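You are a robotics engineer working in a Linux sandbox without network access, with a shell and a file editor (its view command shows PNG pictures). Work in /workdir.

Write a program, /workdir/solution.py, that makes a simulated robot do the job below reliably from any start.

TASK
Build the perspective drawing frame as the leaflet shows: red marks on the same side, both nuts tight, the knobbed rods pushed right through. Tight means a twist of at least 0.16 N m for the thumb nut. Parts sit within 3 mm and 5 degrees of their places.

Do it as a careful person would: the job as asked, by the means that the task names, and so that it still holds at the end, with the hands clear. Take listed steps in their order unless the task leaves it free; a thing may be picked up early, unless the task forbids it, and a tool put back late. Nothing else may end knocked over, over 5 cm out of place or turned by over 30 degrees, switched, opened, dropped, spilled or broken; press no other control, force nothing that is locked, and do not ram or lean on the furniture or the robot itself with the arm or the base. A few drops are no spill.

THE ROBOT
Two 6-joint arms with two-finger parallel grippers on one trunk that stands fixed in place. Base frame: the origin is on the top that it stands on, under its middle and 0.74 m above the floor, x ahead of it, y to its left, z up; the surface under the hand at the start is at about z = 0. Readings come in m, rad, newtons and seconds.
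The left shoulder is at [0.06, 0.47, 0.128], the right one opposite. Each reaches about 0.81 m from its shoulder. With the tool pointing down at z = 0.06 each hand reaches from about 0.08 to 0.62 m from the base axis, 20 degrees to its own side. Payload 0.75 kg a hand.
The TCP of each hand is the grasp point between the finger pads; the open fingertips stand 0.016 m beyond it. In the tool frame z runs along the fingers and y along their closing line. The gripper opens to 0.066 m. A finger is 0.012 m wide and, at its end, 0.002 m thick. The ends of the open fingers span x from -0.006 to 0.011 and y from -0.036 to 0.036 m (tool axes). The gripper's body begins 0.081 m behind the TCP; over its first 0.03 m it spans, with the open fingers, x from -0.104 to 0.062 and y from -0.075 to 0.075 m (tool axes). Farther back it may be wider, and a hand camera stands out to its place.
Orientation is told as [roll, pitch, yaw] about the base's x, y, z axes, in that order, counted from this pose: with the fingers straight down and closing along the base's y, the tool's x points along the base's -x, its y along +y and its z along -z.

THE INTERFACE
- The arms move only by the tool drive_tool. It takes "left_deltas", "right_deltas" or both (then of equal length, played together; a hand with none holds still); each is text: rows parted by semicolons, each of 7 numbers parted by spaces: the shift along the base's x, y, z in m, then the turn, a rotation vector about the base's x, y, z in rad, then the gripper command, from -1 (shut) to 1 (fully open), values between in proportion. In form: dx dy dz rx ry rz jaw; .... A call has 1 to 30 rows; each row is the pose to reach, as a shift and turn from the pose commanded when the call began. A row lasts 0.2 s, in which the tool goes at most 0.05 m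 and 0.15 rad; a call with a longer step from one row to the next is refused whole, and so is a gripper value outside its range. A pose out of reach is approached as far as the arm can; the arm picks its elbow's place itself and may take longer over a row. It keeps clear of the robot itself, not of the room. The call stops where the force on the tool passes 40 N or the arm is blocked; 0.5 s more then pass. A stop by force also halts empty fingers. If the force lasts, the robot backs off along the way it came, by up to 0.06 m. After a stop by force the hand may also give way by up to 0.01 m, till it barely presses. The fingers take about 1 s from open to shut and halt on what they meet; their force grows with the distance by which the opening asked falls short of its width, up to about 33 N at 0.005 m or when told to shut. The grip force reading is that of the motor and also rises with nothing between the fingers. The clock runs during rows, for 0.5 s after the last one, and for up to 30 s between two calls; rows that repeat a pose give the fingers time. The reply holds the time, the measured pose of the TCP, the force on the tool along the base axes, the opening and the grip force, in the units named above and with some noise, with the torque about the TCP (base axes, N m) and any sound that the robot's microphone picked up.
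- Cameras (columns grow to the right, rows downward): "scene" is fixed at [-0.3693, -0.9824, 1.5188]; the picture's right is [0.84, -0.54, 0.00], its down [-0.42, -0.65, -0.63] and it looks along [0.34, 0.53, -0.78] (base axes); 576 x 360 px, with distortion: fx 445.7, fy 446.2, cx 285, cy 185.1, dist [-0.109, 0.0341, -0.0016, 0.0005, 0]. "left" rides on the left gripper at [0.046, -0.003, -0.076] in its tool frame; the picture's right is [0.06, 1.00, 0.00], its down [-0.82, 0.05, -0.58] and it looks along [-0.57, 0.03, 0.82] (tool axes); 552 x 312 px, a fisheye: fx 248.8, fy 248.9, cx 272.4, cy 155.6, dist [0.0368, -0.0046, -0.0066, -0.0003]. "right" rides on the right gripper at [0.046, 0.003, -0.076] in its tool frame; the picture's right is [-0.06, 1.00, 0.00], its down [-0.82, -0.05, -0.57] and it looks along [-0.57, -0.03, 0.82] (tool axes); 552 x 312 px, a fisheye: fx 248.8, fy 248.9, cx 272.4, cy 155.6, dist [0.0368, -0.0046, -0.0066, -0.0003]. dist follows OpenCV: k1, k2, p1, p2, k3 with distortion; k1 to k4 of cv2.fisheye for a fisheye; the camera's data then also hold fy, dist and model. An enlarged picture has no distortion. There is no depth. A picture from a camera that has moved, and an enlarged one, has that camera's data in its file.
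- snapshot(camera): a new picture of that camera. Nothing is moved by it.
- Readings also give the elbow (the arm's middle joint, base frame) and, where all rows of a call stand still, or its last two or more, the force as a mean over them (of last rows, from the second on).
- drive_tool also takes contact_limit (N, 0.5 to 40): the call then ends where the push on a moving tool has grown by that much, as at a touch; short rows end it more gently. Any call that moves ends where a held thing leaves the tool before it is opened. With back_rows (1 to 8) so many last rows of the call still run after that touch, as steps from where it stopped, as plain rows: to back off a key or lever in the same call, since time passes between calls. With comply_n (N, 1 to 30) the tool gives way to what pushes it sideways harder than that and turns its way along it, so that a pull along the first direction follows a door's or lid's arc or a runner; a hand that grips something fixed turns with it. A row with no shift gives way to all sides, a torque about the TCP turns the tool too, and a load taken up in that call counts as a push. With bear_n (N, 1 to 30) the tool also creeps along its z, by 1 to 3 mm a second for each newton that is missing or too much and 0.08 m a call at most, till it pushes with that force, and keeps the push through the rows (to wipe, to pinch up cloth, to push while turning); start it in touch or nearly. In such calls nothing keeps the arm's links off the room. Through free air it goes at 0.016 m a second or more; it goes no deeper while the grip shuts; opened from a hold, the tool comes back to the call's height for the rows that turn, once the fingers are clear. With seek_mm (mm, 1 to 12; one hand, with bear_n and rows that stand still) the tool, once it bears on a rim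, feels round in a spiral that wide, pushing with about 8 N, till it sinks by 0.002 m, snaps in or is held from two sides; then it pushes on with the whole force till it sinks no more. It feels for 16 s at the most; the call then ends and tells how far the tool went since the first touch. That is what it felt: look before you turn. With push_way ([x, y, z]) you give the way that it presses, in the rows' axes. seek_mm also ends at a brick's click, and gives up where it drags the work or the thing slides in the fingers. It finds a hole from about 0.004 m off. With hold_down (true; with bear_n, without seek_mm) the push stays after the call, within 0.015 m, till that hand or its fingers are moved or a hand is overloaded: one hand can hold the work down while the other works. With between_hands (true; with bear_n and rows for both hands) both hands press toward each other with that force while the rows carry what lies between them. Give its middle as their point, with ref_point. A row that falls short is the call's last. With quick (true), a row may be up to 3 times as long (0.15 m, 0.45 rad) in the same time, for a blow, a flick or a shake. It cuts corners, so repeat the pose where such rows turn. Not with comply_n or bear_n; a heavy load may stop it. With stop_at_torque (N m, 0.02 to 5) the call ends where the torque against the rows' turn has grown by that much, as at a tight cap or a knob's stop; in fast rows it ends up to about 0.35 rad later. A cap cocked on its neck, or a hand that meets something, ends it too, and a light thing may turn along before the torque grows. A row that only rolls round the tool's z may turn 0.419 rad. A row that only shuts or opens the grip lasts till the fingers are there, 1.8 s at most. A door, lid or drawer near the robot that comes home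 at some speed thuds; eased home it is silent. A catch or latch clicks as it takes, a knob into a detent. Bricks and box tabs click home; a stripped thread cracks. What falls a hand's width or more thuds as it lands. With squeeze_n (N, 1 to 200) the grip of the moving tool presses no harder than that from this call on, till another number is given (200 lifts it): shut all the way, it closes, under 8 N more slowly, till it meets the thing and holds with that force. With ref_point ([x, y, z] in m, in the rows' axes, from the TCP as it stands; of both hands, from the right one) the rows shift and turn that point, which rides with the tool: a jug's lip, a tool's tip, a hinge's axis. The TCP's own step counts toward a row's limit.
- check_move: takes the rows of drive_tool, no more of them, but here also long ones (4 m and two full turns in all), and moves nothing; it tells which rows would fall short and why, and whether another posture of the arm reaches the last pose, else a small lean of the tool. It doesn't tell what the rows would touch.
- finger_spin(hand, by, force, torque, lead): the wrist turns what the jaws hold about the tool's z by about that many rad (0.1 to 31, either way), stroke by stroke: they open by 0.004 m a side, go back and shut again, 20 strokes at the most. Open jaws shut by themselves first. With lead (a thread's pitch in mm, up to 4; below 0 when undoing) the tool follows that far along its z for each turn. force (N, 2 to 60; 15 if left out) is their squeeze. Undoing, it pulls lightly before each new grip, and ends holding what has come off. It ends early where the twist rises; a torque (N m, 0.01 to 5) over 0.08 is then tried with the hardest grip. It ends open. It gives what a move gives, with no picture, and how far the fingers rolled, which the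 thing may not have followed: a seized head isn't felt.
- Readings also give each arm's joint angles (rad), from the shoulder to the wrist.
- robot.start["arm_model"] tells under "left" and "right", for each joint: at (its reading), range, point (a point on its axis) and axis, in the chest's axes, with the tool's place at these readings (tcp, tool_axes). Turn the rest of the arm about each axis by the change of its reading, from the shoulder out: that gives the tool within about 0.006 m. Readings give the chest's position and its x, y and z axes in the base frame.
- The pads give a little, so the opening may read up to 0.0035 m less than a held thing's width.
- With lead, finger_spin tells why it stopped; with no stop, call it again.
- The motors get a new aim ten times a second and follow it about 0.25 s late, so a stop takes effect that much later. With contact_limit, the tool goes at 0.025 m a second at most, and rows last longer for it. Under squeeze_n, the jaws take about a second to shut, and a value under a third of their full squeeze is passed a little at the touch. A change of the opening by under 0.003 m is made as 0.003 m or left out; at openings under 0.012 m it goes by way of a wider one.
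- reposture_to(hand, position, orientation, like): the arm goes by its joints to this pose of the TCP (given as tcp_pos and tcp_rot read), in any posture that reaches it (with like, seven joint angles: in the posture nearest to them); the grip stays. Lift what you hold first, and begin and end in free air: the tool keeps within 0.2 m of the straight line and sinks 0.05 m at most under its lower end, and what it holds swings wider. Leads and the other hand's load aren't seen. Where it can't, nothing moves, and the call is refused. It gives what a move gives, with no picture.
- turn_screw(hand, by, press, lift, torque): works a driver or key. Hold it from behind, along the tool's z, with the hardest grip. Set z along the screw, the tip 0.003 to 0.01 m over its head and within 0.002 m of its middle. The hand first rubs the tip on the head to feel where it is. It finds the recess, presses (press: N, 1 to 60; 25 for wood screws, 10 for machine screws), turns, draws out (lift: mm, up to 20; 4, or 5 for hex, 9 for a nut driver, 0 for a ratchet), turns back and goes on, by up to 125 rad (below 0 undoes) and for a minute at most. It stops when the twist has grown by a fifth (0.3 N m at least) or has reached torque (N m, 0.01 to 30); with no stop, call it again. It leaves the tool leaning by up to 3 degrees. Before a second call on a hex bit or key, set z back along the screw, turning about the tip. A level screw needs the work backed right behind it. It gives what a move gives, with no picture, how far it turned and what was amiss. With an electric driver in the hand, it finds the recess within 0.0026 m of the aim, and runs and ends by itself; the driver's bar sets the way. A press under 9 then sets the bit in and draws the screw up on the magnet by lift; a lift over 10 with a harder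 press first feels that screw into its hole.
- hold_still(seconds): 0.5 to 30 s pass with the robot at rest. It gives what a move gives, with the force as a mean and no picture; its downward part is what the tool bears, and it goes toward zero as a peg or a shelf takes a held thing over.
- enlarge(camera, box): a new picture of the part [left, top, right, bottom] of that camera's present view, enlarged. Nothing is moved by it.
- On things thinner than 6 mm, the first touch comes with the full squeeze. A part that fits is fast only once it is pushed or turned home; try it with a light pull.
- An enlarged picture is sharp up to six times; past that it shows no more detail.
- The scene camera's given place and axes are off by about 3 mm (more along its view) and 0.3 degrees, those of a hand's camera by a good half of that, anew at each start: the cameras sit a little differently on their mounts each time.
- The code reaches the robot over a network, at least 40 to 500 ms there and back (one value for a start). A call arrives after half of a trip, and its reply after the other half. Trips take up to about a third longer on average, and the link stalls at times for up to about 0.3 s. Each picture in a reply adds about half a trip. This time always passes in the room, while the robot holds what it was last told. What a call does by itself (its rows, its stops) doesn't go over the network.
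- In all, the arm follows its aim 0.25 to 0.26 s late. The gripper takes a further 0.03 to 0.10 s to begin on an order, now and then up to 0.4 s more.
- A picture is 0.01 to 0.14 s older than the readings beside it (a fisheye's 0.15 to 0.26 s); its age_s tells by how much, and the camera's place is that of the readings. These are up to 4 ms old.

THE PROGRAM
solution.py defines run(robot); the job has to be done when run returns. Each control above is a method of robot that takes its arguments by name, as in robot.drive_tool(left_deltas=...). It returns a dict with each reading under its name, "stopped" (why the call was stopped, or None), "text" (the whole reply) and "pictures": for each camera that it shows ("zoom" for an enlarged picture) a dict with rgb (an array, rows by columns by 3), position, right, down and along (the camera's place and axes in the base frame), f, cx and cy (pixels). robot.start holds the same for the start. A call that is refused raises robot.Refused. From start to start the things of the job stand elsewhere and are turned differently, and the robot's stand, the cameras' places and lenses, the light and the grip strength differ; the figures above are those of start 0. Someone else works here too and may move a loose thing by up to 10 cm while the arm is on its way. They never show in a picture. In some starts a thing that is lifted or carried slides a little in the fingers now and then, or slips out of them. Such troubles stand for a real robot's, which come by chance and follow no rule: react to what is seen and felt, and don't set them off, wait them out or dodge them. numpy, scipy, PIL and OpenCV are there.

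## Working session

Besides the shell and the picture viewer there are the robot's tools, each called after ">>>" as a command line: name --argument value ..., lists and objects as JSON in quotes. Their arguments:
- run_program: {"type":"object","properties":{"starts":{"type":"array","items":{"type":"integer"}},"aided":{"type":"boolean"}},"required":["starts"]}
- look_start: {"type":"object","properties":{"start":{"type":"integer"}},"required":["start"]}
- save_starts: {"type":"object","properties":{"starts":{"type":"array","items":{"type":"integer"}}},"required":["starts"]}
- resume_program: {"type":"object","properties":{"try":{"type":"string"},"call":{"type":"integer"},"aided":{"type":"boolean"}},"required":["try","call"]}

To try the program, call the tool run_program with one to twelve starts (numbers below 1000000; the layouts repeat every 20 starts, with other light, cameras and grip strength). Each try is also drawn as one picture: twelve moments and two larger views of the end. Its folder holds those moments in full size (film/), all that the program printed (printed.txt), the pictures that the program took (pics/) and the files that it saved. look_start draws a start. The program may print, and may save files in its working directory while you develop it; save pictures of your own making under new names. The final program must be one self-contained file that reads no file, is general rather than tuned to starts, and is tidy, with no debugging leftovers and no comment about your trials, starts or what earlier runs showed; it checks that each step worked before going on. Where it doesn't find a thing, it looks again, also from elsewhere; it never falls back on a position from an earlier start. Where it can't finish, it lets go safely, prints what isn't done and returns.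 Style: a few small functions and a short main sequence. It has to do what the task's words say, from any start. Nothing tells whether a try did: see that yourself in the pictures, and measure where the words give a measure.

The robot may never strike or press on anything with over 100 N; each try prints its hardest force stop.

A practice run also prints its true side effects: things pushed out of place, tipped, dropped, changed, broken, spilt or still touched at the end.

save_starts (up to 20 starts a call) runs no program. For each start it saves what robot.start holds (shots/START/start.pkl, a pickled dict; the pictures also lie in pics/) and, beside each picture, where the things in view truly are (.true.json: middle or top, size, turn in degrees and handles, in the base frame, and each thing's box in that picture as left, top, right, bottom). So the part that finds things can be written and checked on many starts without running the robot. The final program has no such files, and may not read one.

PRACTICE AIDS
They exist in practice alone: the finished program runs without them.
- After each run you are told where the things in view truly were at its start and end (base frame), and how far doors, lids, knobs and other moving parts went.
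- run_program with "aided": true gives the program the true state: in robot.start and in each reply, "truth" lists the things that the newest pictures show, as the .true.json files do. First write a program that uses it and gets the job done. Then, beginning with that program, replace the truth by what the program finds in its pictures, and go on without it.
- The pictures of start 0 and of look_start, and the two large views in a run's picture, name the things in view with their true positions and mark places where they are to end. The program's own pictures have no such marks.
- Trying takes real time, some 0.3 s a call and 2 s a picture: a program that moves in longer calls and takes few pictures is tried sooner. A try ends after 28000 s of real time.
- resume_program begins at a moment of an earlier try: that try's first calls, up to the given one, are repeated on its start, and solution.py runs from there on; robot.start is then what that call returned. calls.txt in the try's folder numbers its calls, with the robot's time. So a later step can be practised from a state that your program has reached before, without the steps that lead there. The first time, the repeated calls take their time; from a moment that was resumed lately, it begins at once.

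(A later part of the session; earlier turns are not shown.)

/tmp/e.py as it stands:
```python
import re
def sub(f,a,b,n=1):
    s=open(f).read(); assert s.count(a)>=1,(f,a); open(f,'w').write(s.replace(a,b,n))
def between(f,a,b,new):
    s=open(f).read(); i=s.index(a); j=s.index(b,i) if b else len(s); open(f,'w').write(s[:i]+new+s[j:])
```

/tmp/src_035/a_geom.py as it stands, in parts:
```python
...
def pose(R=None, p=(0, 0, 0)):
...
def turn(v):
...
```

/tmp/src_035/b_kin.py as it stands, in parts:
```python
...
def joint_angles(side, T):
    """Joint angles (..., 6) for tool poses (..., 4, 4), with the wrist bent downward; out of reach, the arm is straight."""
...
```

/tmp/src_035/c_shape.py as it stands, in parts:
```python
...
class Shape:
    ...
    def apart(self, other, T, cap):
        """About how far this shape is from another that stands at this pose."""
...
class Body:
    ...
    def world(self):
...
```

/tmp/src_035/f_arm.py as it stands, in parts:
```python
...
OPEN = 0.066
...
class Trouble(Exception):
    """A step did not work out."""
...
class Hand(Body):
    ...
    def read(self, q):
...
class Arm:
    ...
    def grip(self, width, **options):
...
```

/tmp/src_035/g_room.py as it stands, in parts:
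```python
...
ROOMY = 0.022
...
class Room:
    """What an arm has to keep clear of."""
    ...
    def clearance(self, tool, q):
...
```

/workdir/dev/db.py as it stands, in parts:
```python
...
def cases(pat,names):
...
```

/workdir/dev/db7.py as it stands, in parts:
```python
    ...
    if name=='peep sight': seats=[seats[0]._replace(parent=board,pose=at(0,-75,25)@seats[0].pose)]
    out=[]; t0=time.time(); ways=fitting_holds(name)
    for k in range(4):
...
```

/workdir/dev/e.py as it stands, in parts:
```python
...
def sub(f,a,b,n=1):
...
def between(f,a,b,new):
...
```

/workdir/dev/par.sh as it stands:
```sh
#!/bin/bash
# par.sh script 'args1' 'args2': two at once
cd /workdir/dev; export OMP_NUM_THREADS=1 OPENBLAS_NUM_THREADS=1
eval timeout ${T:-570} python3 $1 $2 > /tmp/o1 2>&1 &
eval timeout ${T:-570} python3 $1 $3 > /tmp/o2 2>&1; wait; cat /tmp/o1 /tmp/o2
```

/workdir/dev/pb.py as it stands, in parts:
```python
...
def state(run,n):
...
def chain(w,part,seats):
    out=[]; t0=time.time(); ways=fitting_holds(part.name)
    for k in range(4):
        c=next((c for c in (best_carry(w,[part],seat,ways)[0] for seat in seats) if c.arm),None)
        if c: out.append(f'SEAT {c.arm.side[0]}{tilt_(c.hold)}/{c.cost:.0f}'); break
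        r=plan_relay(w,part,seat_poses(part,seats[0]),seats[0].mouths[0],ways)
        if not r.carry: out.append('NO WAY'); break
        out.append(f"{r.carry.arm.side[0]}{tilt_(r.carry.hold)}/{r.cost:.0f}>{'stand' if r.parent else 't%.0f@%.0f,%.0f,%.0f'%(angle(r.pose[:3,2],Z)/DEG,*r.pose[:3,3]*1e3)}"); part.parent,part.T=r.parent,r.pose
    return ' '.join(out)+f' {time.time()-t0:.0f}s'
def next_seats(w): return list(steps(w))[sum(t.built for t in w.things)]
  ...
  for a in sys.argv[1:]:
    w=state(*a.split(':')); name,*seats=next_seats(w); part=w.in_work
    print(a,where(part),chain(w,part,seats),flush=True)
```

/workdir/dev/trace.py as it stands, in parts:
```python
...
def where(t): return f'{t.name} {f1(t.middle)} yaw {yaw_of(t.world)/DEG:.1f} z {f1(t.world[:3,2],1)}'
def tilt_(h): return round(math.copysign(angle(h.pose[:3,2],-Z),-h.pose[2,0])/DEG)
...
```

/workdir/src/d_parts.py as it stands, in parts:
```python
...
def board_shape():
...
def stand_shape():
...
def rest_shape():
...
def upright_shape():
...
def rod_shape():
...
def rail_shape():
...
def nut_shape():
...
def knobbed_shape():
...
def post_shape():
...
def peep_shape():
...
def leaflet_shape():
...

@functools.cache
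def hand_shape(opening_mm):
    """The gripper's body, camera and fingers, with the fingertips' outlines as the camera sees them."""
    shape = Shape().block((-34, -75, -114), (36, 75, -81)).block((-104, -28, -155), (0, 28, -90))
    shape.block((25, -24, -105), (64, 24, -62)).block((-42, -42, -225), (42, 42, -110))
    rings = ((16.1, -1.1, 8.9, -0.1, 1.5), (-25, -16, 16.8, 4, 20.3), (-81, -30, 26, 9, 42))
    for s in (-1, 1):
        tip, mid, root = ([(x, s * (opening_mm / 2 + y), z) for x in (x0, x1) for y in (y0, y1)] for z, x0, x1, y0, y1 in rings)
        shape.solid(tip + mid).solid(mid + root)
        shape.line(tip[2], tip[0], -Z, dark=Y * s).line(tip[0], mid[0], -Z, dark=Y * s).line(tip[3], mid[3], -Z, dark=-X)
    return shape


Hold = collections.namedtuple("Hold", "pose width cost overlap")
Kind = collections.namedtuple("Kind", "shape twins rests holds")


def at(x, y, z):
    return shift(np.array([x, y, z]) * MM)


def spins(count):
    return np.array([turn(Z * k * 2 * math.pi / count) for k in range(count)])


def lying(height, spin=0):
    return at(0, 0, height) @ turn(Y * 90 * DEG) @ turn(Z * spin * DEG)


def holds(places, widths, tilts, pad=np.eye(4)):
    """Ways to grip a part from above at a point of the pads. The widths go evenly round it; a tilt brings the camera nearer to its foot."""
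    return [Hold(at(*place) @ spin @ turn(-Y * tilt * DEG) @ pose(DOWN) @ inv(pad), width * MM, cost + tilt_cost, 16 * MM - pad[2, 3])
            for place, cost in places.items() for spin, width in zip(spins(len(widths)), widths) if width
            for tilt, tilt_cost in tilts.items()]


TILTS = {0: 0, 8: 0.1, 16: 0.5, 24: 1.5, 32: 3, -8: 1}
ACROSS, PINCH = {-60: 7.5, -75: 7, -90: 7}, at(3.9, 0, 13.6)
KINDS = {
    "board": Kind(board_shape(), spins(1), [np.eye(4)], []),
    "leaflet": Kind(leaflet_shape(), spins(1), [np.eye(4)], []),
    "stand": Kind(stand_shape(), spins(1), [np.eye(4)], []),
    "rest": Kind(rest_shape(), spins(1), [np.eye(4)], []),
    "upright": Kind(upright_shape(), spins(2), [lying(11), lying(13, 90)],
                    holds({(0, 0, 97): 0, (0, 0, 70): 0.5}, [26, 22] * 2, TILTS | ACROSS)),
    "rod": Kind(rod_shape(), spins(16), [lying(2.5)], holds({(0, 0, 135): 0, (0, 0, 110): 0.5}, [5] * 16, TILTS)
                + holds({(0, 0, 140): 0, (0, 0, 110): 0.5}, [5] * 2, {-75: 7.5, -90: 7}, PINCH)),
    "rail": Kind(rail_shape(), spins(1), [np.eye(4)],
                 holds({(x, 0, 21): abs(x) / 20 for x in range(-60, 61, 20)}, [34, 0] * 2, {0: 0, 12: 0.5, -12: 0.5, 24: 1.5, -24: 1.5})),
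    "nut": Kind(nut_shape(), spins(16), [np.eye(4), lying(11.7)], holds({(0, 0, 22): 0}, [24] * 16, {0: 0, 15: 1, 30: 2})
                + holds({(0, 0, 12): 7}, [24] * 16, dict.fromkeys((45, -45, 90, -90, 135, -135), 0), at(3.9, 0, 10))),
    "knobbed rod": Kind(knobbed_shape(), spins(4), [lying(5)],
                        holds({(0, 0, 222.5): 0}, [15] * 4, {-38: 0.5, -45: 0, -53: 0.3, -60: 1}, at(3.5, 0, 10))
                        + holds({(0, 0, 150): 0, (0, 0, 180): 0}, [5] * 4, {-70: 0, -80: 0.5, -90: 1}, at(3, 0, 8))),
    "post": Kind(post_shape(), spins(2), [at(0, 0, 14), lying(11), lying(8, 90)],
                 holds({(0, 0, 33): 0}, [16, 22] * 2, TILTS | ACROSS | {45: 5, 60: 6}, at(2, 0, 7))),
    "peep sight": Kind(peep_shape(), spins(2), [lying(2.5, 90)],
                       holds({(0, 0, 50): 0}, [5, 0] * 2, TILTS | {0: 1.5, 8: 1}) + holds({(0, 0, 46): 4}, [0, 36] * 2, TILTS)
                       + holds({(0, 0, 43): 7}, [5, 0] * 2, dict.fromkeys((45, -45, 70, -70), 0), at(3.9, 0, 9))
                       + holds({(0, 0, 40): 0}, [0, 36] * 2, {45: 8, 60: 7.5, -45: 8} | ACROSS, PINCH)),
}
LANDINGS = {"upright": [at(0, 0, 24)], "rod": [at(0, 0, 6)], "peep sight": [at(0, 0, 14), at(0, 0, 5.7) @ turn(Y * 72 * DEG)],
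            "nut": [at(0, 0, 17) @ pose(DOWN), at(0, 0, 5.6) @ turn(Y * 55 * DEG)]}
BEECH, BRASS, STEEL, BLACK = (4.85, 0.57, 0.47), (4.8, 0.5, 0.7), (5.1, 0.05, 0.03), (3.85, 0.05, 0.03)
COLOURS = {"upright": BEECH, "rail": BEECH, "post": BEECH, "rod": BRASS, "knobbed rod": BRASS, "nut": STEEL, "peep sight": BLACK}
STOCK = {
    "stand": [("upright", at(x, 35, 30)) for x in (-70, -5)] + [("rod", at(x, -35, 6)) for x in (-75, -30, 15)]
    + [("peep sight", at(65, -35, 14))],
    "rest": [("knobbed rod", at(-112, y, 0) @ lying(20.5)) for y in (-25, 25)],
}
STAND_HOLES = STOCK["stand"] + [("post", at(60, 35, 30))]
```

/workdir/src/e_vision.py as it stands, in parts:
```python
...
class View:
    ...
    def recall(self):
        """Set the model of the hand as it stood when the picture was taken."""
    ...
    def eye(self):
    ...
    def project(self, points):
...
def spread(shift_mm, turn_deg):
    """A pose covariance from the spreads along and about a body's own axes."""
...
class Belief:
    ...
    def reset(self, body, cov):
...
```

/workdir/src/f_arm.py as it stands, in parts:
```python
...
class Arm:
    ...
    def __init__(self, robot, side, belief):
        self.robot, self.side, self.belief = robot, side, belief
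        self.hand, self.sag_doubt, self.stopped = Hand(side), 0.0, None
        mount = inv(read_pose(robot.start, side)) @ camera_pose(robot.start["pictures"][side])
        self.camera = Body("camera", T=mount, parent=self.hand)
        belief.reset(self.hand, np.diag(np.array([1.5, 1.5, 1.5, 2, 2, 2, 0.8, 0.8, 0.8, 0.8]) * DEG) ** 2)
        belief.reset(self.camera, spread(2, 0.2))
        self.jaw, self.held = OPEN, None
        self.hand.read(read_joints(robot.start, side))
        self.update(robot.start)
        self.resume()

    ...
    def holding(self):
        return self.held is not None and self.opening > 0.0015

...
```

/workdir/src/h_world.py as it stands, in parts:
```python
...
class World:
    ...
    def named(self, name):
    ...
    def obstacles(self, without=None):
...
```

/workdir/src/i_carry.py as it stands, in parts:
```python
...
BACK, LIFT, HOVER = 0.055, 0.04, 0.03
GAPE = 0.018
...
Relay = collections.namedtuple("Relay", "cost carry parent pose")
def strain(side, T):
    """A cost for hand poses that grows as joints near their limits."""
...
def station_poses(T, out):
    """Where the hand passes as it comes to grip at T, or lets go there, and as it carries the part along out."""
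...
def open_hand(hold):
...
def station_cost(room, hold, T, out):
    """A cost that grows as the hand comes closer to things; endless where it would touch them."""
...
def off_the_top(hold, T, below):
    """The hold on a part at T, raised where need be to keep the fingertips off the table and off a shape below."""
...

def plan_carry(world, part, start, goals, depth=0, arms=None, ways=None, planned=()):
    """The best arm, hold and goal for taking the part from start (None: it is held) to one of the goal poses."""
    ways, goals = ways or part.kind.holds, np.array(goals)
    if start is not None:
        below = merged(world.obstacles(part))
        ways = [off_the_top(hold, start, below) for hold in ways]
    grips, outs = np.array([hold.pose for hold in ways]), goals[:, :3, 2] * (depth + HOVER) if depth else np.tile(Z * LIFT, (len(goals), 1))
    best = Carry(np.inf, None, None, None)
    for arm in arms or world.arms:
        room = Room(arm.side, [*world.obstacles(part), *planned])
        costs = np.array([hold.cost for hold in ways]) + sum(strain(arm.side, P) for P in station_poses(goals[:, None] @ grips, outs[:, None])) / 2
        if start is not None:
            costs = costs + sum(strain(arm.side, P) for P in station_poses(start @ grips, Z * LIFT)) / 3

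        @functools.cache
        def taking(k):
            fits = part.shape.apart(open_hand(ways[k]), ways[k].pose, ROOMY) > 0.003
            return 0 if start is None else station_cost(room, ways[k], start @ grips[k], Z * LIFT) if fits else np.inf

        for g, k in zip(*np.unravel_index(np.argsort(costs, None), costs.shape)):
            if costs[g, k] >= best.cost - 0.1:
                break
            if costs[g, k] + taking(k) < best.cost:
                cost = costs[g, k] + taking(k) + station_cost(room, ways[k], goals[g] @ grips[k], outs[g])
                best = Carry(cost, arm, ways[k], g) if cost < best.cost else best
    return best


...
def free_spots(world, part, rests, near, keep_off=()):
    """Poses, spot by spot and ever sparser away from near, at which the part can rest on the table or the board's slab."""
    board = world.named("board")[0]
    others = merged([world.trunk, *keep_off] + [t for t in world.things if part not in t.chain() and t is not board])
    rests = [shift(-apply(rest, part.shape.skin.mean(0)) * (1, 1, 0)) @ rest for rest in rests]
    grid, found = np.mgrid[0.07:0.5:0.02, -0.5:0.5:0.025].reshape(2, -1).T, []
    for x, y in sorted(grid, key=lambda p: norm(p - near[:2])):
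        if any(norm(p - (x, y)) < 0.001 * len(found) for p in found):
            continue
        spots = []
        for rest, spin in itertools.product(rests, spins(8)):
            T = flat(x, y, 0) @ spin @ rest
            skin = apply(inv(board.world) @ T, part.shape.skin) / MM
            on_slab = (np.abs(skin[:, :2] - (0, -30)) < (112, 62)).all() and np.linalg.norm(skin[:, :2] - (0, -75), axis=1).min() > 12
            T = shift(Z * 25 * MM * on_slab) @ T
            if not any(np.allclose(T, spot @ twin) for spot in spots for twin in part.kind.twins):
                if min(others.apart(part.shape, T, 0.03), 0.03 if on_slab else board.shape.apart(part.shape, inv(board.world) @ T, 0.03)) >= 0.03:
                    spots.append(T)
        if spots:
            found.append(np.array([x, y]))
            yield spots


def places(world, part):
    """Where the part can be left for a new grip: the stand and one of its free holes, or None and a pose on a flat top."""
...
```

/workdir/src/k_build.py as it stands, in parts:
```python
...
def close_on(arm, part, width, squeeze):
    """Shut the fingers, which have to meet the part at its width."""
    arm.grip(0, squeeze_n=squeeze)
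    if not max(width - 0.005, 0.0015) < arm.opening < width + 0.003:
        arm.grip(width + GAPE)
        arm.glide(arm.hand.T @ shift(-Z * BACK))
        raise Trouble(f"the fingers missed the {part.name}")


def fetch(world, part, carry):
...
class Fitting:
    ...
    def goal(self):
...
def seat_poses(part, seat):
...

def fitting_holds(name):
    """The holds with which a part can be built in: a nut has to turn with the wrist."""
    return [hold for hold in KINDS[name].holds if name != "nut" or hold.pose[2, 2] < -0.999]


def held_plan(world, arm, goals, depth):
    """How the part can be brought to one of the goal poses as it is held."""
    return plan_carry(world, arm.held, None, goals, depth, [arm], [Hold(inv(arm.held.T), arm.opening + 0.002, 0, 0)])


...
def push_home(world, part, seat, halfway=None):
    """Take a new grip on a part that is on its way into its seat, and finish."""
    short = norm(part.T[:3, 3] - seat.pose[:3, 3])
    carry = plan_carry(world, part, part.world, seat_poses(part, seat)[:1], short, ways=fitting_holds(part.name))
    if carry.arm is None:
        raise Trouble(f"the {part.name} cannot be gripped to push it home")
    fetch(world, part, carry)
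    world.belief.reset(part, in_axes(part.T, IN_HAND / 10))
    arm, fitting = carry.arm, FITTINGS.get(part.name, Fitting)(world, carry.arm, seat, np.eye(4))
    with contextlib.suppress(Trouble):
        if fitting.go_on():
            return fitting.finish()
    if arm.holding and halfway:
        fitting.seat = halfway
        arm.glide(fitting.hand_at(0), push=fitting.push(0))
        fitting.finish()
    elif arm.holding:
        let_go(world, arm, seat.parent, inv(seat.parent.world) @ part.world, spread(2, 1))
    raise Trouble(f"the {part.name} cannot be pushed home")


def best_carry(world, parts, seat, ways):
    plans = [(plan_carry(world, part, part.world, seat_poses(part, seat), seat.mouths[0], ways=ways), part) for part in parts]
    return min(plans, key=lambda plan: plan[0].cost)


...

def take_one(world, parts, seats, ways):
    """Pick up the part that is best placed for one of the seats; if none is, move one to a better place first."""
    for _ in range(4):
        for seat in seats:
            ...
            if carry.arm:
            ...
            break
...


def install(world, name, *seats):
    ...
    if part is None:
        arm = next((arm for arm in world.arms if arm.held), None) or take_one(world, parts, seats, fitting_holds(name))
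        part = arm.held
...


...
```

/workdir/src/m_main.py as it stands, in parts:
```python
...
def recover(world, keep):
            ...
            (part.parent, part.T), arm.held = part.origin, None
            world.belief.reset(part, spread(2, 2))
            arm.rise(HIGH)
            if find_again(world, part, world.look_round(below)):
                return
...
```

```bash
cd /workdir; cat dev/e.py; cat > /tmp/t.py <<'EOF'
exec(open('/workdir/dev/pb.py').read())
for n,k in KINDS.items():
    bad=[(round(h.pose[2,3]*1e3),round(h.width*1e3),tilt_(h),round(k.shape.apart(open_hand(h),h.pose,ROOMY)*1e3,1)) for h in k.holds if k.shape.apart(open_hand(h),h.pose,ROOMY)<=0.003]
    print(n,len(k.holds),sorted(set(bad)))
EOF
cd dev; python3 /tmp/t.py; cat p1.py | head -40; grep -n "plan_relay\|free_spots\|places(" ../src/*.py | cut -c1-140
```

```text
import re
def _p(f): return f if '/' in f else f'/workdir/src/{f}.py'
def sub(f,a,b,n=1):
    f=_p(f); s=open(f).read(); assert s.count(a)>=1,(f,a); open(f,'w').write(s.replace(a,b,n))
def between(f,a,b,new):
    f=_p(f); s=open(f).read(); i=s.index(a); j=s.index(b,i) if b else len(s); open(f,'w').write(s[:i]+new+s[j:])
board 0 []
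leaflet 0 []
stand 0 []
rest 0 []
upright 72 []
rod 200 []
rail 70 []
nut 144 []
knobbed rod 40 []
post 44 []
peep sight 44 []
from tw import *
import traceback
S.DROOP[:]=0; S.dead_band=lambda s,q:np.zeros(6); S.STIFFNESS[:]=1e9
S.World.confirm=lambda *a:None
S.Fitting.off=0; S.note=S.f1=S.d6=lambda *a:None
S.Screwing.finish=lambda f:(setattr(f,'height',0),f.leave(S.BACK)); S.Screwing.peck=S.Fitting.peck; S.look_at_held=lambda *a:True; S.Fitting.look=lambda *a:True; S.World.fit=lambda *a:type('F',(),dict(share=1,seen=100)); S.persist=lambda w,a,*k:a(w,*k)
f0=S.fetch; out=[]
def tilt(h): return round(math.copysign(angle(h.pose[:3,2],-Z),-h.pose[2,0])/DEG)
def fetch(W,part,c):
    W.robot.width=c.hold.width-0.002; out.append(f'{part.name[:3]}:{c.arm.side[0]}{tilt(c.hold)}/{c.cost:.1f}'); f0(W,part,c)
S.fetch=fetch
p0=S.put_down
def put_down(W,arm,goal): out.append(f'>({goal[0,3]*1e3:.0f},{goal[1,3]*1e3:.0f},{goal[2,3]*1e3:.0f})'); p0(W,arm,goal)
S.put_down=put_down
r0=Mock.reply
def reply(s):
    r=r0(s)
    for k in SIDE:
        if r[k+'_opening']<1e-4: r[k+'_opening']=getattr(s,'width') if 'width' in s.__dict__ else 0
    return r
Mock.reply=reply
for s in map(int,sys.argv[1:]):
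    W=true_world(s); out.clear(); t0=time.time()
    try:
        S.bring_board(W); b=W.named('board')[0].T; out.append(f'B({b[0,3]*1e3:.0f},{b[1,3]*1e3:.0f},{yaw_of(b)/DEG:.0f}) {time.time()-t0:.0f}s'); S.build(W); S.true_up(W); S.withdraw(W)
    except S.Trouble as e: out.append('TROUBLE '+str(e))
    except Exception: traceback.print_exc()
    print(s,' '.join(out),f'| {time.time()-t0:.0f}s sim {W.robot.time:.0f}',flush=True)
../src/i_carry.py:80:def free_spots(world, part, rests, near, keep_off=()):
../src/i_carry.py:103:def places(world, part):
../src/i_carry.py:109:    for spots in free_spots(world, part, part.kind.rests, np.array([0.2, 0.0])):
../src/i_carry.py:113:def plan_relay(world, part, goals, depth, ways):
../src/i_carry.py:118:        for parent, T in places(world, part):
../src/k_build.py:100:    for spots in free_spots(world, part, [rest_of(part)], part.middle, planned):
../src/k_build.py:422:        relays = [(plan_relay(world, part, seat_poses(part, seats[0]), seats[0].mouths[0], ways), part) for part in pa
../src/m_main.py:11:    for parent, T in itertools.chain([part.origin], places(world, part)):
```

```bash
cd /workdir; cp -r src keep/src_038; cat > /tmp/ed.py <<'EOF'
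exec(open('/workdir/dev/e.py').read())
between('d_parts','TILTS = {0: 0','LANDINGS =','''TILTS = {0: 0, 8: 0.1, 16: 0.5, 24: 1.5, 32: 3, -8: 1}
ACROSS, ANYHOW = {-60: 7.5, -75: 7, -90: 7}, {45: 8, 60: 8, 90: 7, 120: 8, 135: 9, -45: 8, -60: 8, -90: 7, -120: 8, -135: 9}
PINCH, KNOB, SHAFT, SHORT = at(3.9, 0, 13.6), at(3.5, 0, 10), at(3, 0, 8), at(2, 0, 7)
KINDS = {
    "board": Kind(board_shape()),
    "leaflet": Kind(leaflet_shape()),
    "stand": Kind(stand_shape()),
    "rest": Kind(rest_shape()),
    "upright": Kind(upright_shape(), spins(2), [lying(11), lying(13, 90)],
                    holds({(0, 0, 97): 0, (0, 0, 70): 0.5}, [26, 22] * 2, TILTS | ACROSS),
                    holds({(0, 0, 25): 2, (0, 0, 60): 1, (0, 0, 100): 2}, [26, 22] * 2, ANYHOW, SHORT)),
    "rod": Kind(rod_shape(), spins(16), [lying(2.5)],
                holds({(0, 0, 135): 0, (0, 0, 110): 0.5}, [5] * 16, TILTS)
                + holds({(0, 0, 140): 0, (0, 0, 110): 0.5}, [5] * 2, {-75: 7.5, -90: 7}, PINCH),
                holds({(0, 0, 80): 1, (0, 0, 130): 2}, [5] * 2, ANYHOW, PINCH)),
    "rail": Kind(rail_shape(), spins(1), [np.eye(4)],
                 holds({(x, 0, 21): abs(x) / 20 for x in range(-60, 61, 20)}, [34, 0] * 2, {0: 0, 12: 0.5, -12: 0.5, 24: 1.5, -24: 1.5}),
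                 holds({(x, 0, 10): 2 + abs(x) / 20 for x in (-60, 0, 60)}, [34, 0] * 2, {45: 5, -45: 5}, SHORT)),
    "nut": Kind(nut_shape(), spins(16), [np.eye(4), lying(11.7)],
                holds({(0, 0, 22): 0}, [24] * 16, {0: 0}),
                holds({(0, 0, 22): 0}, [24] * 16, {15: 1, 30: 2})
                + holds({(0, 0, 12): 7}, [24] * 16, dict.fromkeys((45, -45, 90, -90, 135, -135, 180), 0), at(3.9, 0, 10))),
    "knobbed rod": Kind(knobbed_shape(), spins(4), [lying(5)],
                        holds({(0, 0, 222.5): 0}, [15] * 4, {-38: 0.5, -45: 0, -53: 0.3, -60: 1}, KNOB)
                        + holds({(0, 0, 150): 0, (0, 0, 180): 0}, [5] * 4, {-70: 0, -80: 0.5, -90: 1}, SHAFT),
                        holds({(0, 0, 90): 2, (0, 0, 150): 1, (0, 0, 195): 2}, [5] * 4, ANYHOW, PINCH)),
    "post": Kind(post_shape(), spins(2), [at(0, 0, 14), lying(11), lying(8, 90)],
                 holds({(0, 0, 33): 0}, [16, 22] * 2, TILTS | ACROSS | {45: 5, 60: 6}, SHORT),
                 holds({(0, 0, 22): 1}, [16, 22] * 2, ANYHOW, SHORT)),
    "peep sight": Kind(peep_shape(), spins(2), [lying(2.5, 90)],
                       holds({(0, 0, 50): 0}, [5, 0] * 2, TILTS | {0: 1.5, 8: 1}) + holds({(0, 0, 46): 4}, [0, 36] * 2, TILTS)
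                       + holds({(0, 0, 43): 7}, [5, 0] * 2, dict.fromkeys((45, -45, 70, -70), 0), at(3.9, 0, 9))
                       + holds({(0, 0, 40): 0}, [0, 36] * 2, {45: 8, 60: 7.5, -45: 8} | ACROSS, PINCH),
                       holds({(0, 0, 40): 1}, [0, 36] * 2, ANYHOW, PINCH)),
}
''')
sub('d_parts','Kind = collections.namedtuple("Kind", "shape twins rests holds")','Kind = collections.namedtuple("Kind", "shape twins rests holds spare_holds", defaults=[[np.eye(4)], [np.eye(4)], [], []])')
sub('i_carry','ways, goals = ways or part.kind.holds, np.array(goals)','ways, goals = ways or part.kind.holds + part.kind.spare_holds, np.array(goals)')
sub('i_carry','''            fits = part.shape.apart(open_hand(ways[k]), ways[k].pose, ROOMY) > 0.003
            return 0 if start is None else station_cost(room, ways[k], start @ grips[k], Z * LIFT) if fits else np.inf''','''            return 0 if start is None else station_cost(room, ways[k], start @ grips[k], Z * LIFT)''')
sub('i_carry','0.001 * len(found)','0.004 * len(found)')
between('i_carry','def plan_relay',None,'''@functools.cache
def alike(name):
    """Which holds on a part come to the same, for its symmetry."""
    kind = KINDS[name]
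    grips = np.array([hold.pose for hold in kind.holds + kind.spare_holds])
    return np.any([np.abs(twin @ grips[:, None] - grips).max((2, 3)) < 1e-6 for twin in kind.twins], 0)


def grip_costs(rooms, part, T, out=Z * LIFT):
    """By arm and hold, what it costs to take the part from T or to leave it there."""
    ways = [off_the_top(hold, T, rooms[0].shape) for hold in part.kind.holds + part.kind.spare_holds]
    grips = T @ np.array([hold.pose for hold in ways])
    costs = np.array([sum(strain(room.side, P) for P in station_poses(grips, out)) / 2 for room in rooms])
    for a, k in np.argwhere(costs < np.inf):
        costs[a, k] += ways[k].cost / 2 + station_cost(rooms[a], ways[k], grips[k], out)
    return np.where(alike(part.name), costs[:, None], np.inf).min(-1)


def plan_relay(world, part, goal, depth):
    """How to carry the part to a place from which it can be taken on to its goal, be it by way of further places."""
    rooms = [Room(arm.side, world.obstacles(part)) for arm in world.arms]
    taking, onward = grip_costs(rooms, part, part.world), grip_costs(rooms, part, goal, goal[:3, 2] * (depth + HOVER))
    onward[:, len(part.kind.holds):] = np.inf
    spots, costs = [], np.zeros((0, *taking.shape))

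    def via(other):
        return (costs + other).min((1, 2), initial=np.inf)

    for parent, T in places(world, part):
        spots.append((parent, T, parent.world @ T if parent else T))
        costs = np.concatenate([costs, [grip_costs(rooms, part, spots[-1][2])]])
        if taking.min() == np.inf or np.isfinite(via(taking) + via(onward)).sum() >= 8:
            break
    for _ in range(3):
        totals = via(taking) + via(onward)
        for k in np.argsort(totals)[:min(np.isfinite(totals).sum(), 12)]:
            parent, T, spot = spots[k]
            carry = plan_carry(world, part, part.world, spot @ part.kind.twins)
            if carry.arm:
                return Relay(totals[k], carry, parent, T @ part.kind.twins[carry.goal])
        onward = (costs + via(onward)[:, None, None]).min(0, initial=np.inf)
    return Relay(np.inf, None, None, None)
''')
between('k_build','def fitting_holds','def held_plan','')
sub('k_build','ways=fitting_holds(part.name))','ways=part.kind.holds)')
sub('k_build','''def best_carry(world, parts, seat, ways):
    plans = [(plan_carry(world, part, part.world, seat_poses(part, seat), seat.mouths[0], ways=ways), part) for part in parts]''','''def best_carry(world, parts, seat):
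    plans = [(plan_carry(world, part, part.world, seat_poses(part, seat), seat.mouths[0], ways=part.kind.holds), part) for part in parts]''')
sub('k_build','def take_one(world, parts, seats, ways)','def take_one(world, parts, seats)')
sub('k_build','best_carry(world, parts, seat, ways)','best_carry(world, parts, seat)')
sub('k_build','plan_relay(world, part, seat_poses(part, seats[0]), seats[0].mouths[0], ways)','plan_relay(world, part, seat_poses(part, seats[0])[0], seats[0].mouths[0])')
sub('k_build','take_one(world, parts, seats, fitting_holds(name))','take_one(world, parts, seats)')
# holding
sub('f_arm','self.jaw, self.held = OPEN, None','self.jaw, self.held, self.held_width = OPEN, None, 0')
sub('f_arm','self.held is not None and self.opening > 0.0015','self.held is not None and self.opening > max(self.held_width / 2, 0.0015)')
sub('k_build','''        raise Trouble(f"the fingers missed the {part.name}")
''','''        raise Trouble(f"the fingers missed the {part.name}")
    arm.held_width = arm.opening
''')
sub('m_main','''            world.belief.reset(part, spread(2, 2))
''','''            world.belief.reset(part, spread(2, 2))
            arm.grip(arm.opening + GAPE)
''')
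for f in ('/workdir/dev/pb.py','/workdir/dev/db7.py'):
    s=open(f).read().replace('; ways=fitting_holds(part.name)','').replace('; ways=fitting_holds(name)','').replace('seat,ways)','seat)').replace('seat_poses(part,seats[0]),seats[0].mouths[0],ways)','seat_poses(part,seats[0])[0],seats[0].mouths[0])'); open(f,'w').write(s)
EOF
python3 /tmp/ed.py; sed -i 's/k.holds/k.holds+k.spare_holds/g;s/len(k.holds+k.spare_holds)/len(k.holds),len(k.spare_holds)/' /tmp/t.py; cd dev; python3 /tmp/t.py; grep -n "kind.holds" ../src/j_board.py ../src/h_world.py ../src/m_main.py | cut -c1-150; ./par.sh pb.py "038_start361:442 038_start367:286" "038_start364:1294 038_start366:362"
```

```text
board 0 0 []
leaflet 0 0 []
stand 0 0 []
rest 0 0 []
upright 72 120 [(29, 22, -45, np.float64(-4.0)), (29, 26, -45, np.float64(-2.6)), (96, 22, 135, np.float64(-7.4)), (96, 26, 135, np.float64(-6.1))]
rod 200 40 []
rail 70 12 [(14, 34, -45, np.float64(-8.0)), (16, 34, 45, np.float64(-1.1))]
nut 16 144 []
knobbed rod 40 120 [(102, 5, 45, np.float64(-0.7)), (102, 5, 45, np.float64(-0.4)), (138, 5, -135, np.float64(-2.6)), (138, 5, -135, np.float64(-1.8)), (138, 5, -135, np.float64(-1.1)), (183, 5, -135, np.float64(-3.2)), (183, 5, -135, np.float64(-3.0)), (183, 5, -135, np.float64(-2.9))]
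post 44 40 []
peep sight 44 20 []
../src/j_board.py:164:    loose = [thing for thing in world.things if thing.kind.holds and thing.parent is None]
../src/h_world.py:143:                    if not thing.kind.holds:
../src/m_main.py:31:    return not thing.built and (find_fallen(world, thing, views) if thing.kind.holds else search.finds(thing.kind.rests))
038_start361:442 nut (331.9 8.3 7.8) yaw 42.3 z (0.0 -0.0 -1.0) l-135/26>t90@490,441,12 l45/13>t0@190,0,25 SEAT l0/2 107s
038_start367:286 upright (282.3 -47.3 87.3) yaw -90.0 z (0.0 0.0 1.0) SEAT l8/0 0s
038_start364:1294 post (455.6 31.8 5.4) yaw 33.5 z (0.6 -0.8 -0.0) l-120/25>t90@120,310,8 l45/8>t0@190,-25,39 SEAT l0/0 87s
038_start366:362 rod (301.9 19.2 91.8) yaw -89.2 z (0.0 -0.0 1.0) SEAT l8/0 0s
```

```bash
cd /workdir; cat > /tmp/ed.py <<'EOF'
exec(open('/workdir/dev/e.py').read())
sub('d_parts','{45: 8, 60: 8, 90: 7, 120: 8, 135: 9, -45: 8, -60: 8, -90: 7, -120: 8, -135: 9}','{60: 8, 90: 7, 120: 8, -60: 8, -90: 7, -120: 8}')
sub('d_parts',''', -24: 1.5}),
                 holds({(x, 0, 10): 2 + abs(x) / 20 for x in (-60, 0, 60)}, [34, 0] * 2, {45: 5, -45: 5}, SHORT)),''',', -24: 1.5})),')
sub('d_parts',', -135, 180)',', -135)')
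sub('d_parts','holds({(0, 0, 22): 1}, [16, 22] * 2, ANYHOW, SHORT)','holds({(0, 0, 22): 1}, [16, 22] * 2, ANYHOW | {135: 9, -135: 9}, SHORT)')
sub('/workdir/dev/pb.py','part=w.in_work\n','part=min((t for t in w.named(name) if not t.built),key=lambda t:(t.parent is not None,t is not w.in_work))\n')
EOF
python3 /tmp/ed.py; cd dev; python3 /tmp/t.py | grep -v "\[\]"; ./par.sh pb.py "038_start367:286" "038_start366:362"
```

```text
038_start367:286 upright (663.0 319.6 12.8) yaw 93.3 z (1.0 0.1 0.0) NO WAY 1s
038_start366:362 rod (363.7 67.8 24.2) yaw 158.2 z (-0.8 0.4 0.3) NO WAY 2s
```

```bash
cd /workdir/dev; cat > /tmp/t2.py <<'EOF'
exec(open('/workdir/dev/pb.py').read())
for a,flip in (('038_start367:286',0),('038_start366:362',0),('038_start366:362',1)):
    w=state(*a.split(':')); name,*seats=next_seats(w); part=min((t for t in w.named(name) if not t.built),key=lambda t:(t.parent is not None,t is not w.in_work))
    if flip: part.T=part.T@at(0,0,158)@turn(X*math.pi)@turn(Z*math.pi)
    print(a,where(part),part.T[:3,:3].round(2).tolist())
    for arm in w.arms:
        room=Room(arm.side,w.obstacles(part)); out=[]
        for h in part.kind.holds+part.kind.spare_holds:
            h=off_the_top(h,part.T,room.shape); T=part.T@h.pose
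            if T[2,2]>-0.5 or abs(T[2,1])>0.3: continue
            P=station_poses(T,Z*LIFT); s=sum(strain(arm.side,p) for p in P)
            c=min(room.clearance(open_hand(h),joint_angles(arm.side,p)) for p in P)
            out.append(f"{h.pose[2,3]*1e3:.0f}/{tilt_(h)}:"+(f'{c*1e3:.1f}' if s<np.inf else 'R'))
        print('  ',arm.side,*out)
EOF
python3 /tmp/t2.py
```

```text
038_start367:286 upright (663.0 319.6 12.8) yaw 93.3 z (1.0 0.1 0.0) [[-0.06, -0.01, 1.0], [1.0, 0.0, 0.06], [-0.0, 1.0, 0.01]]
   left 97/-60:R 97/-75:R 97/-90:R 97/32:R 70/-60:R 70/-75:R 70/-90:R 70/32:R 27/-60:R 23/-90:R 20/-120:-17.8 30/60:R 27/90:R 23/120:-18.0 62/-60:R 58/-90:R 55/-120:-34.1 65/60:R 62/90:R 58/120:-34.1 102/-60:R 98/-90:R 95/-120:-34.3 105/60:R 102/90:R 98/120:-34.3
   right 97/-60:R 97/-75:R 97/-90:R 97/32:R 70/-60:R 70/-75:R 70/-90:R 70/32:R 27/-60:R 23/-90:R 20/-120:R 30/60:R 27/90:R 23/120:R 62/-60:R 58/-90:R 55/-120:R 65/60:R 62/90:R 58/120:R 102/-60:R 98/-90:R 95/-120:R 105/60:R 102/90:R 98/120:R
038_start366:362 rod (363.7 67.8 24.2) yaw 158.2 z (-0.8 0.4 0.3) [[-0.3, -0.44, -0.85], [0.12, -0.9, 0.42], [-0.95, 0.02, 0.32]]
   left 136/16:-17.4 137/24:-18.6 137/32:-19.4 110/16:-19.3 110/24:-17.7 110/32:-25.8 140/-75:-18.0 136/-90:-14.1 110/-75:-11.8 106/-90:0.9 90/60:-26.6 84/90:1.8 77/120:R 83/-60:-14.3 76/-90:R 70/-120:R 141/60:-19.2 135/90:-14.2 128/120:R 134/-60:-19.2 127/-90:-6.8 121/-120:R
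   right 136/16:R 137/24:R 137/32:R 110/16:R 110/24:R 110/32:R 140/-75:R 136/-90:R 110/-75:R 106/-90:R 90/60:R 84/90:R 77/120:R 83/-60:R 76/-90:R 70/-120:R 141/60:R 135/90:R 128/120:R 134/-60:R 127/-90:R 121/-120:R
038_start366:362 rod (363.5 67.9 23.6) yaw -21.8 z (0.8 -0.4 -0.3) [[0.3, -0.44, 0.85], [-0.12, -0.9, -0.42], [0.95, 0.02, -0.32]]
   left 139/-75:R 135/-90:R 110/-75:R 106/-90:R 83/-60:R 76/-90:3.8 70/-120:-26.6 90/60:R 84/90:R 77/120:-14.7 133/-60:R 126/-90:R 120/-120:-19.4 140/60:R 134/90:R 127/120:3.9
   right 139/-75:R 135/-90:R 110/-75:R 106/-90:R 83/-60:R 76/-90:R 70/-120:R 90/60:R 84/90:R 77/120:R 133/-60:R 126/-90:R 120/-120:R 140/60:R 134/90:R 127/120:R
```

```bash
cd /workdir; cat > /tmp/ed.py <<'EOF'
exec(open('/workdir/dev/e.py').read())
sub('d_parts','holds({(0, 0, 80): 1, (0, 0, 130): 2}, [5] * 2, ANYHOW, PINCH)','holds({(0, 0, z): 1 + abs(z - 79) / 25 for z in (29, 54, 79, 104, 129)}, [5] * 2, ANYHOW, PINCH)')
sub('i_carry','''            carry = plan_carry(world, part, part.world, spot @ part.kind.twins)
''','''            carry = plan_carry(world, part, part.world, spot @ part.kind.twins, ways=holds_at(part, spot, rooms[0].shape))
''')
sub('i_carry','''    ways = [off_the_top(hold, T, rooms[0].shape) for hold in part.kind.holds + part.kind.spare_holds]
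''','''    ways = holds_at(part, T, rooms[0].shape)
''')
sub('i_carry','''def plan_carry(''','''def holds_at(part, T, below):
    return [off_the_top(hold, T, below) for hold in part.kind.holds + part.kind.spare_holds]


def plan_carry(''')
EOF
python3 /tmp/ed.py; cd dev; cat > /tmp/pp.sh <<'EOF'
cd /workdir/dev; export OMP_NUM_THREADS=1 OPENBLAS_NUM_THREADS=1
(python3 pb.py 038_start366:362; python3 db7.py 037_start343; python3 db7.py 037_start348; python3 db7.py 037_start355) > /tmp/o1 2>&1 &
(python3 db7.py 037_start344; python3 db7.py 037_start354) > /tmp/o2 2>&1; wait
EOF
ls ../runs | grep 037; timeout 575 bash /tmp/pp.sh; cat /tmp/o1 /tmp/o2
```

```text
037_start342
037_start343
037_start344
037_start347
037_start348
037_start354
037_start355
038_start366:362 rod (363.7 67.8 24.2) yaw 158.2 z (-0.8 0.4 0.3) l90/11>stand SEAT l0/0 26s
343 nut z10t55 r-45/11>t0@z25 SEAT r0/1 5s
343 nut z34t0 SEAT r0/1 0s
343 post z42t0 SEAT l0/0 0s
343 knob z18t90 SEAT r-45/1 0s
343 rail z47t2 SEAT l0/0 0s
343 peep not found 80
343 rod not found 105
343 upri z29t105 l-60/11>stand SEAT l16/1 30s
343 knob z6t88 SEAT r-70/3 0s
343 rod z2t90 SEAT l-90/10 0s
343 upri z11t90 NO WAY 1s
343 rod z22t105 SEAT l-90/8 0s
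348 nut z11t90 r-45/12>t0@z25 SEAT r0/1 5s
348 nut z34t180 r-135/23>t90@z37 r45/12>t0@z25 SEAT r0/1 118s
348 post z36t90 SEAT r45/7 0s
348 knob z18t82 SEAT r-45/0 0s
348 rail z45t0 SEAT r-12/1 0s
348 peep z51t73 SEAT l24/3 0s
348 rod z2t90 SEAT l-90/10 0s
348 upri z11t90 l90/12>stand SEAT l16/1 4s
348 knob z6t88 SEAT r-70/4 0s
348 rod z19t103 SEAT r-90/8 0s
348 upri z97t0 SEAT r16/1 0s
348 rod z55t90 SEAT l-90/9 0s
355 nut z34t180 l135/23>t90@z37 l-45/12>t0@z25 SEAT r0/1 125s
355 peep not found 62
355 rod z2t90 l60/14>stand SEAT l8/0 7s
355 upri z43t90 NO WAY 1s
355 knob z21t97 SEAT r-70/3 0s
355 rod not found 90
355 upri z84t0 SEAT l16/1 0s
344 nut z9t180 r-135/23>t90@z12 r-45/12>t0@z25 SEAT r0/1 117s
344 nut z40t0 l0/5>t0@z25 SEAT r0/1 5s
344 post z56t0 SEAT l0/0 0s
344 rail z36t7 SEAT l-12/2 0s
344 peep z3t90 SEAT l-60/11 0s
344 rod z2t90 SEAT l-90/11 0s
344 upri z114t0 SEAT l16/1 0s
344 knob z23t92 SEAT r-45/0 0s
344 rod z37t87 SEAT l-90/8 0s
344 upri z14t93 SEAT l-75/11 0s
344 rod z37t87 SEAT l-90/8 0s
354 nut z9t180 r-135/23>t90@z37 l-45/12>t0@z25 SEAT r0/1 123s
354 nut z9t180 l-135/23>t90@z12 l45/12>t0@z25 SEAT r0/1 125s
354 post z8t90 l-90/20>t90@z33 SEAT l45/8 8s
354 knob z14t84 SEAT r-70/1 0s
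354 rail z19t159 SEAT r-12/2 0s
354 peep not found 50
354 rod z18t102 l-90/10>stand SEAT l8/0 5s
354 upri z11t90 SEAT l-75/10 0s
354 knob z25t99 SEAT r-70/4 0s
354 rod z2t90 l90/11>stand SEAT l8/0 6s
354 upri z97t0 SEAT l16/1 0s
354 rod z2t90 l90/11>stand SEAT l8/0 6s
```

```bash
cd /workdir/dev; cat db2.py; cat > db8.py <<'EOF'
"""crops round the true place of fallen parts"""
exec(open('/workdir/dev/db.py').read())
rows=[]
for a in sys.argv[1:]:
  pat,nm,*k=a.split(':')
  for j,(d,name,w,views,part,loose,mid) in enumerate(cases(pat,[{'peep':'peep sight'}.get(nm,nm)])):
    if not loose or k and j!=int(k[0]): continue
    t=loose[-1]; row=[]; print(a,j,t['centre'],t['tilt'],t.get('size'))
    for v in views:
        v.recall(); u=v.project(np.array(t['centre'])); r=70 if nm=='peep' else 130
        im=cv2.getRectSubPix(np.ascontiguousarray(v.rgb[...,::-1]).astype(np.uint8),(2*r,2*r),tuple(map(float,np.clip(u,0,2000))))
        row.append(cv2.resize(im,(190,190),interpolation=cv2.INTER_CUBIC))
    rows.append(np.hstack(row+[np.zeros((190,190,3),np.uint8)]*(6-len(row))))
cv2.imwrite('/workdir/v/a.png',np.vstack(rows))
EOF
python3 db8.py 037_start343:peep 037_start355:peep 037_start354:peep 037_start355:rod:1 037_start343:rod:0
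```

```text
exec(open('/workdir/dev/db.py').read())
rows=[]
for d,name,w,views,part,loose,mid in cases(sys.argv[1],sys.argv[2:]):
    if not loose: continue
    c=np.array(loose[-1]['centre']); V=[]
    for v in views:
        v.recall(); p=v.project(c)
        if v.inside(p,15): V.append((v.f/norm(v.eye-c),v,p))
    V.sort(key=lambda x:-x[0]); ims=[]
    for s,v,p in V[:3]:
        h=int(max(np.ptp(part.shape.skin,axis=0).max()*0.7*s,50)); im=cv2.copyMakeBorder(v.rgb,h,h,h,h,0)[int(p[1]):int(p[1])+2*h,int(p[0]):int(p[0])+2*h]
        im=cv2.resize(im,(200,200),interpolation=cv2.INTER_AREA)[...,::-1].copy(); cv2.putText(im,f"{d[-3:]}{name[:4]} t{loose[-1]['tilt']} n{len(V)} {s/1e3:.1f}",(2,12),0,0.42,(0,255,255),1); ims.append(im)
    rows+=ims+[np.zeros((200,200,3),np.uint8)]*(3-len(ims))
rows+=[np.zeros((200,200,3),np.uint8)]*(-len(rows)%6)
cv2.imwrite('/workdir/v/a.png',np.vstack([np.hstack(rows[k:k+6]) for k in range(0,len(rows),6)]))
037_start343:peep 0 [0.171, 0.163, 0.041] 80 [0.036, 0.005, 0.058]
037_start355:peep 0 [0.191, 0.157, 0.018] 62 [0.036, 0.005, 0.058]
037_start354:peep 0 [0.244, 0.04, 0.047] 50 [0.036, 0.005, 0.058]
037_start355:rod:1 1 [0.272, 0.067, 0.039] 90 [0.005, 0.005, 0.158]
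037_start343:rod:0 0 [0.374, 0.071, 0.022] 105 [0.005, 0.005, 0.158]
```

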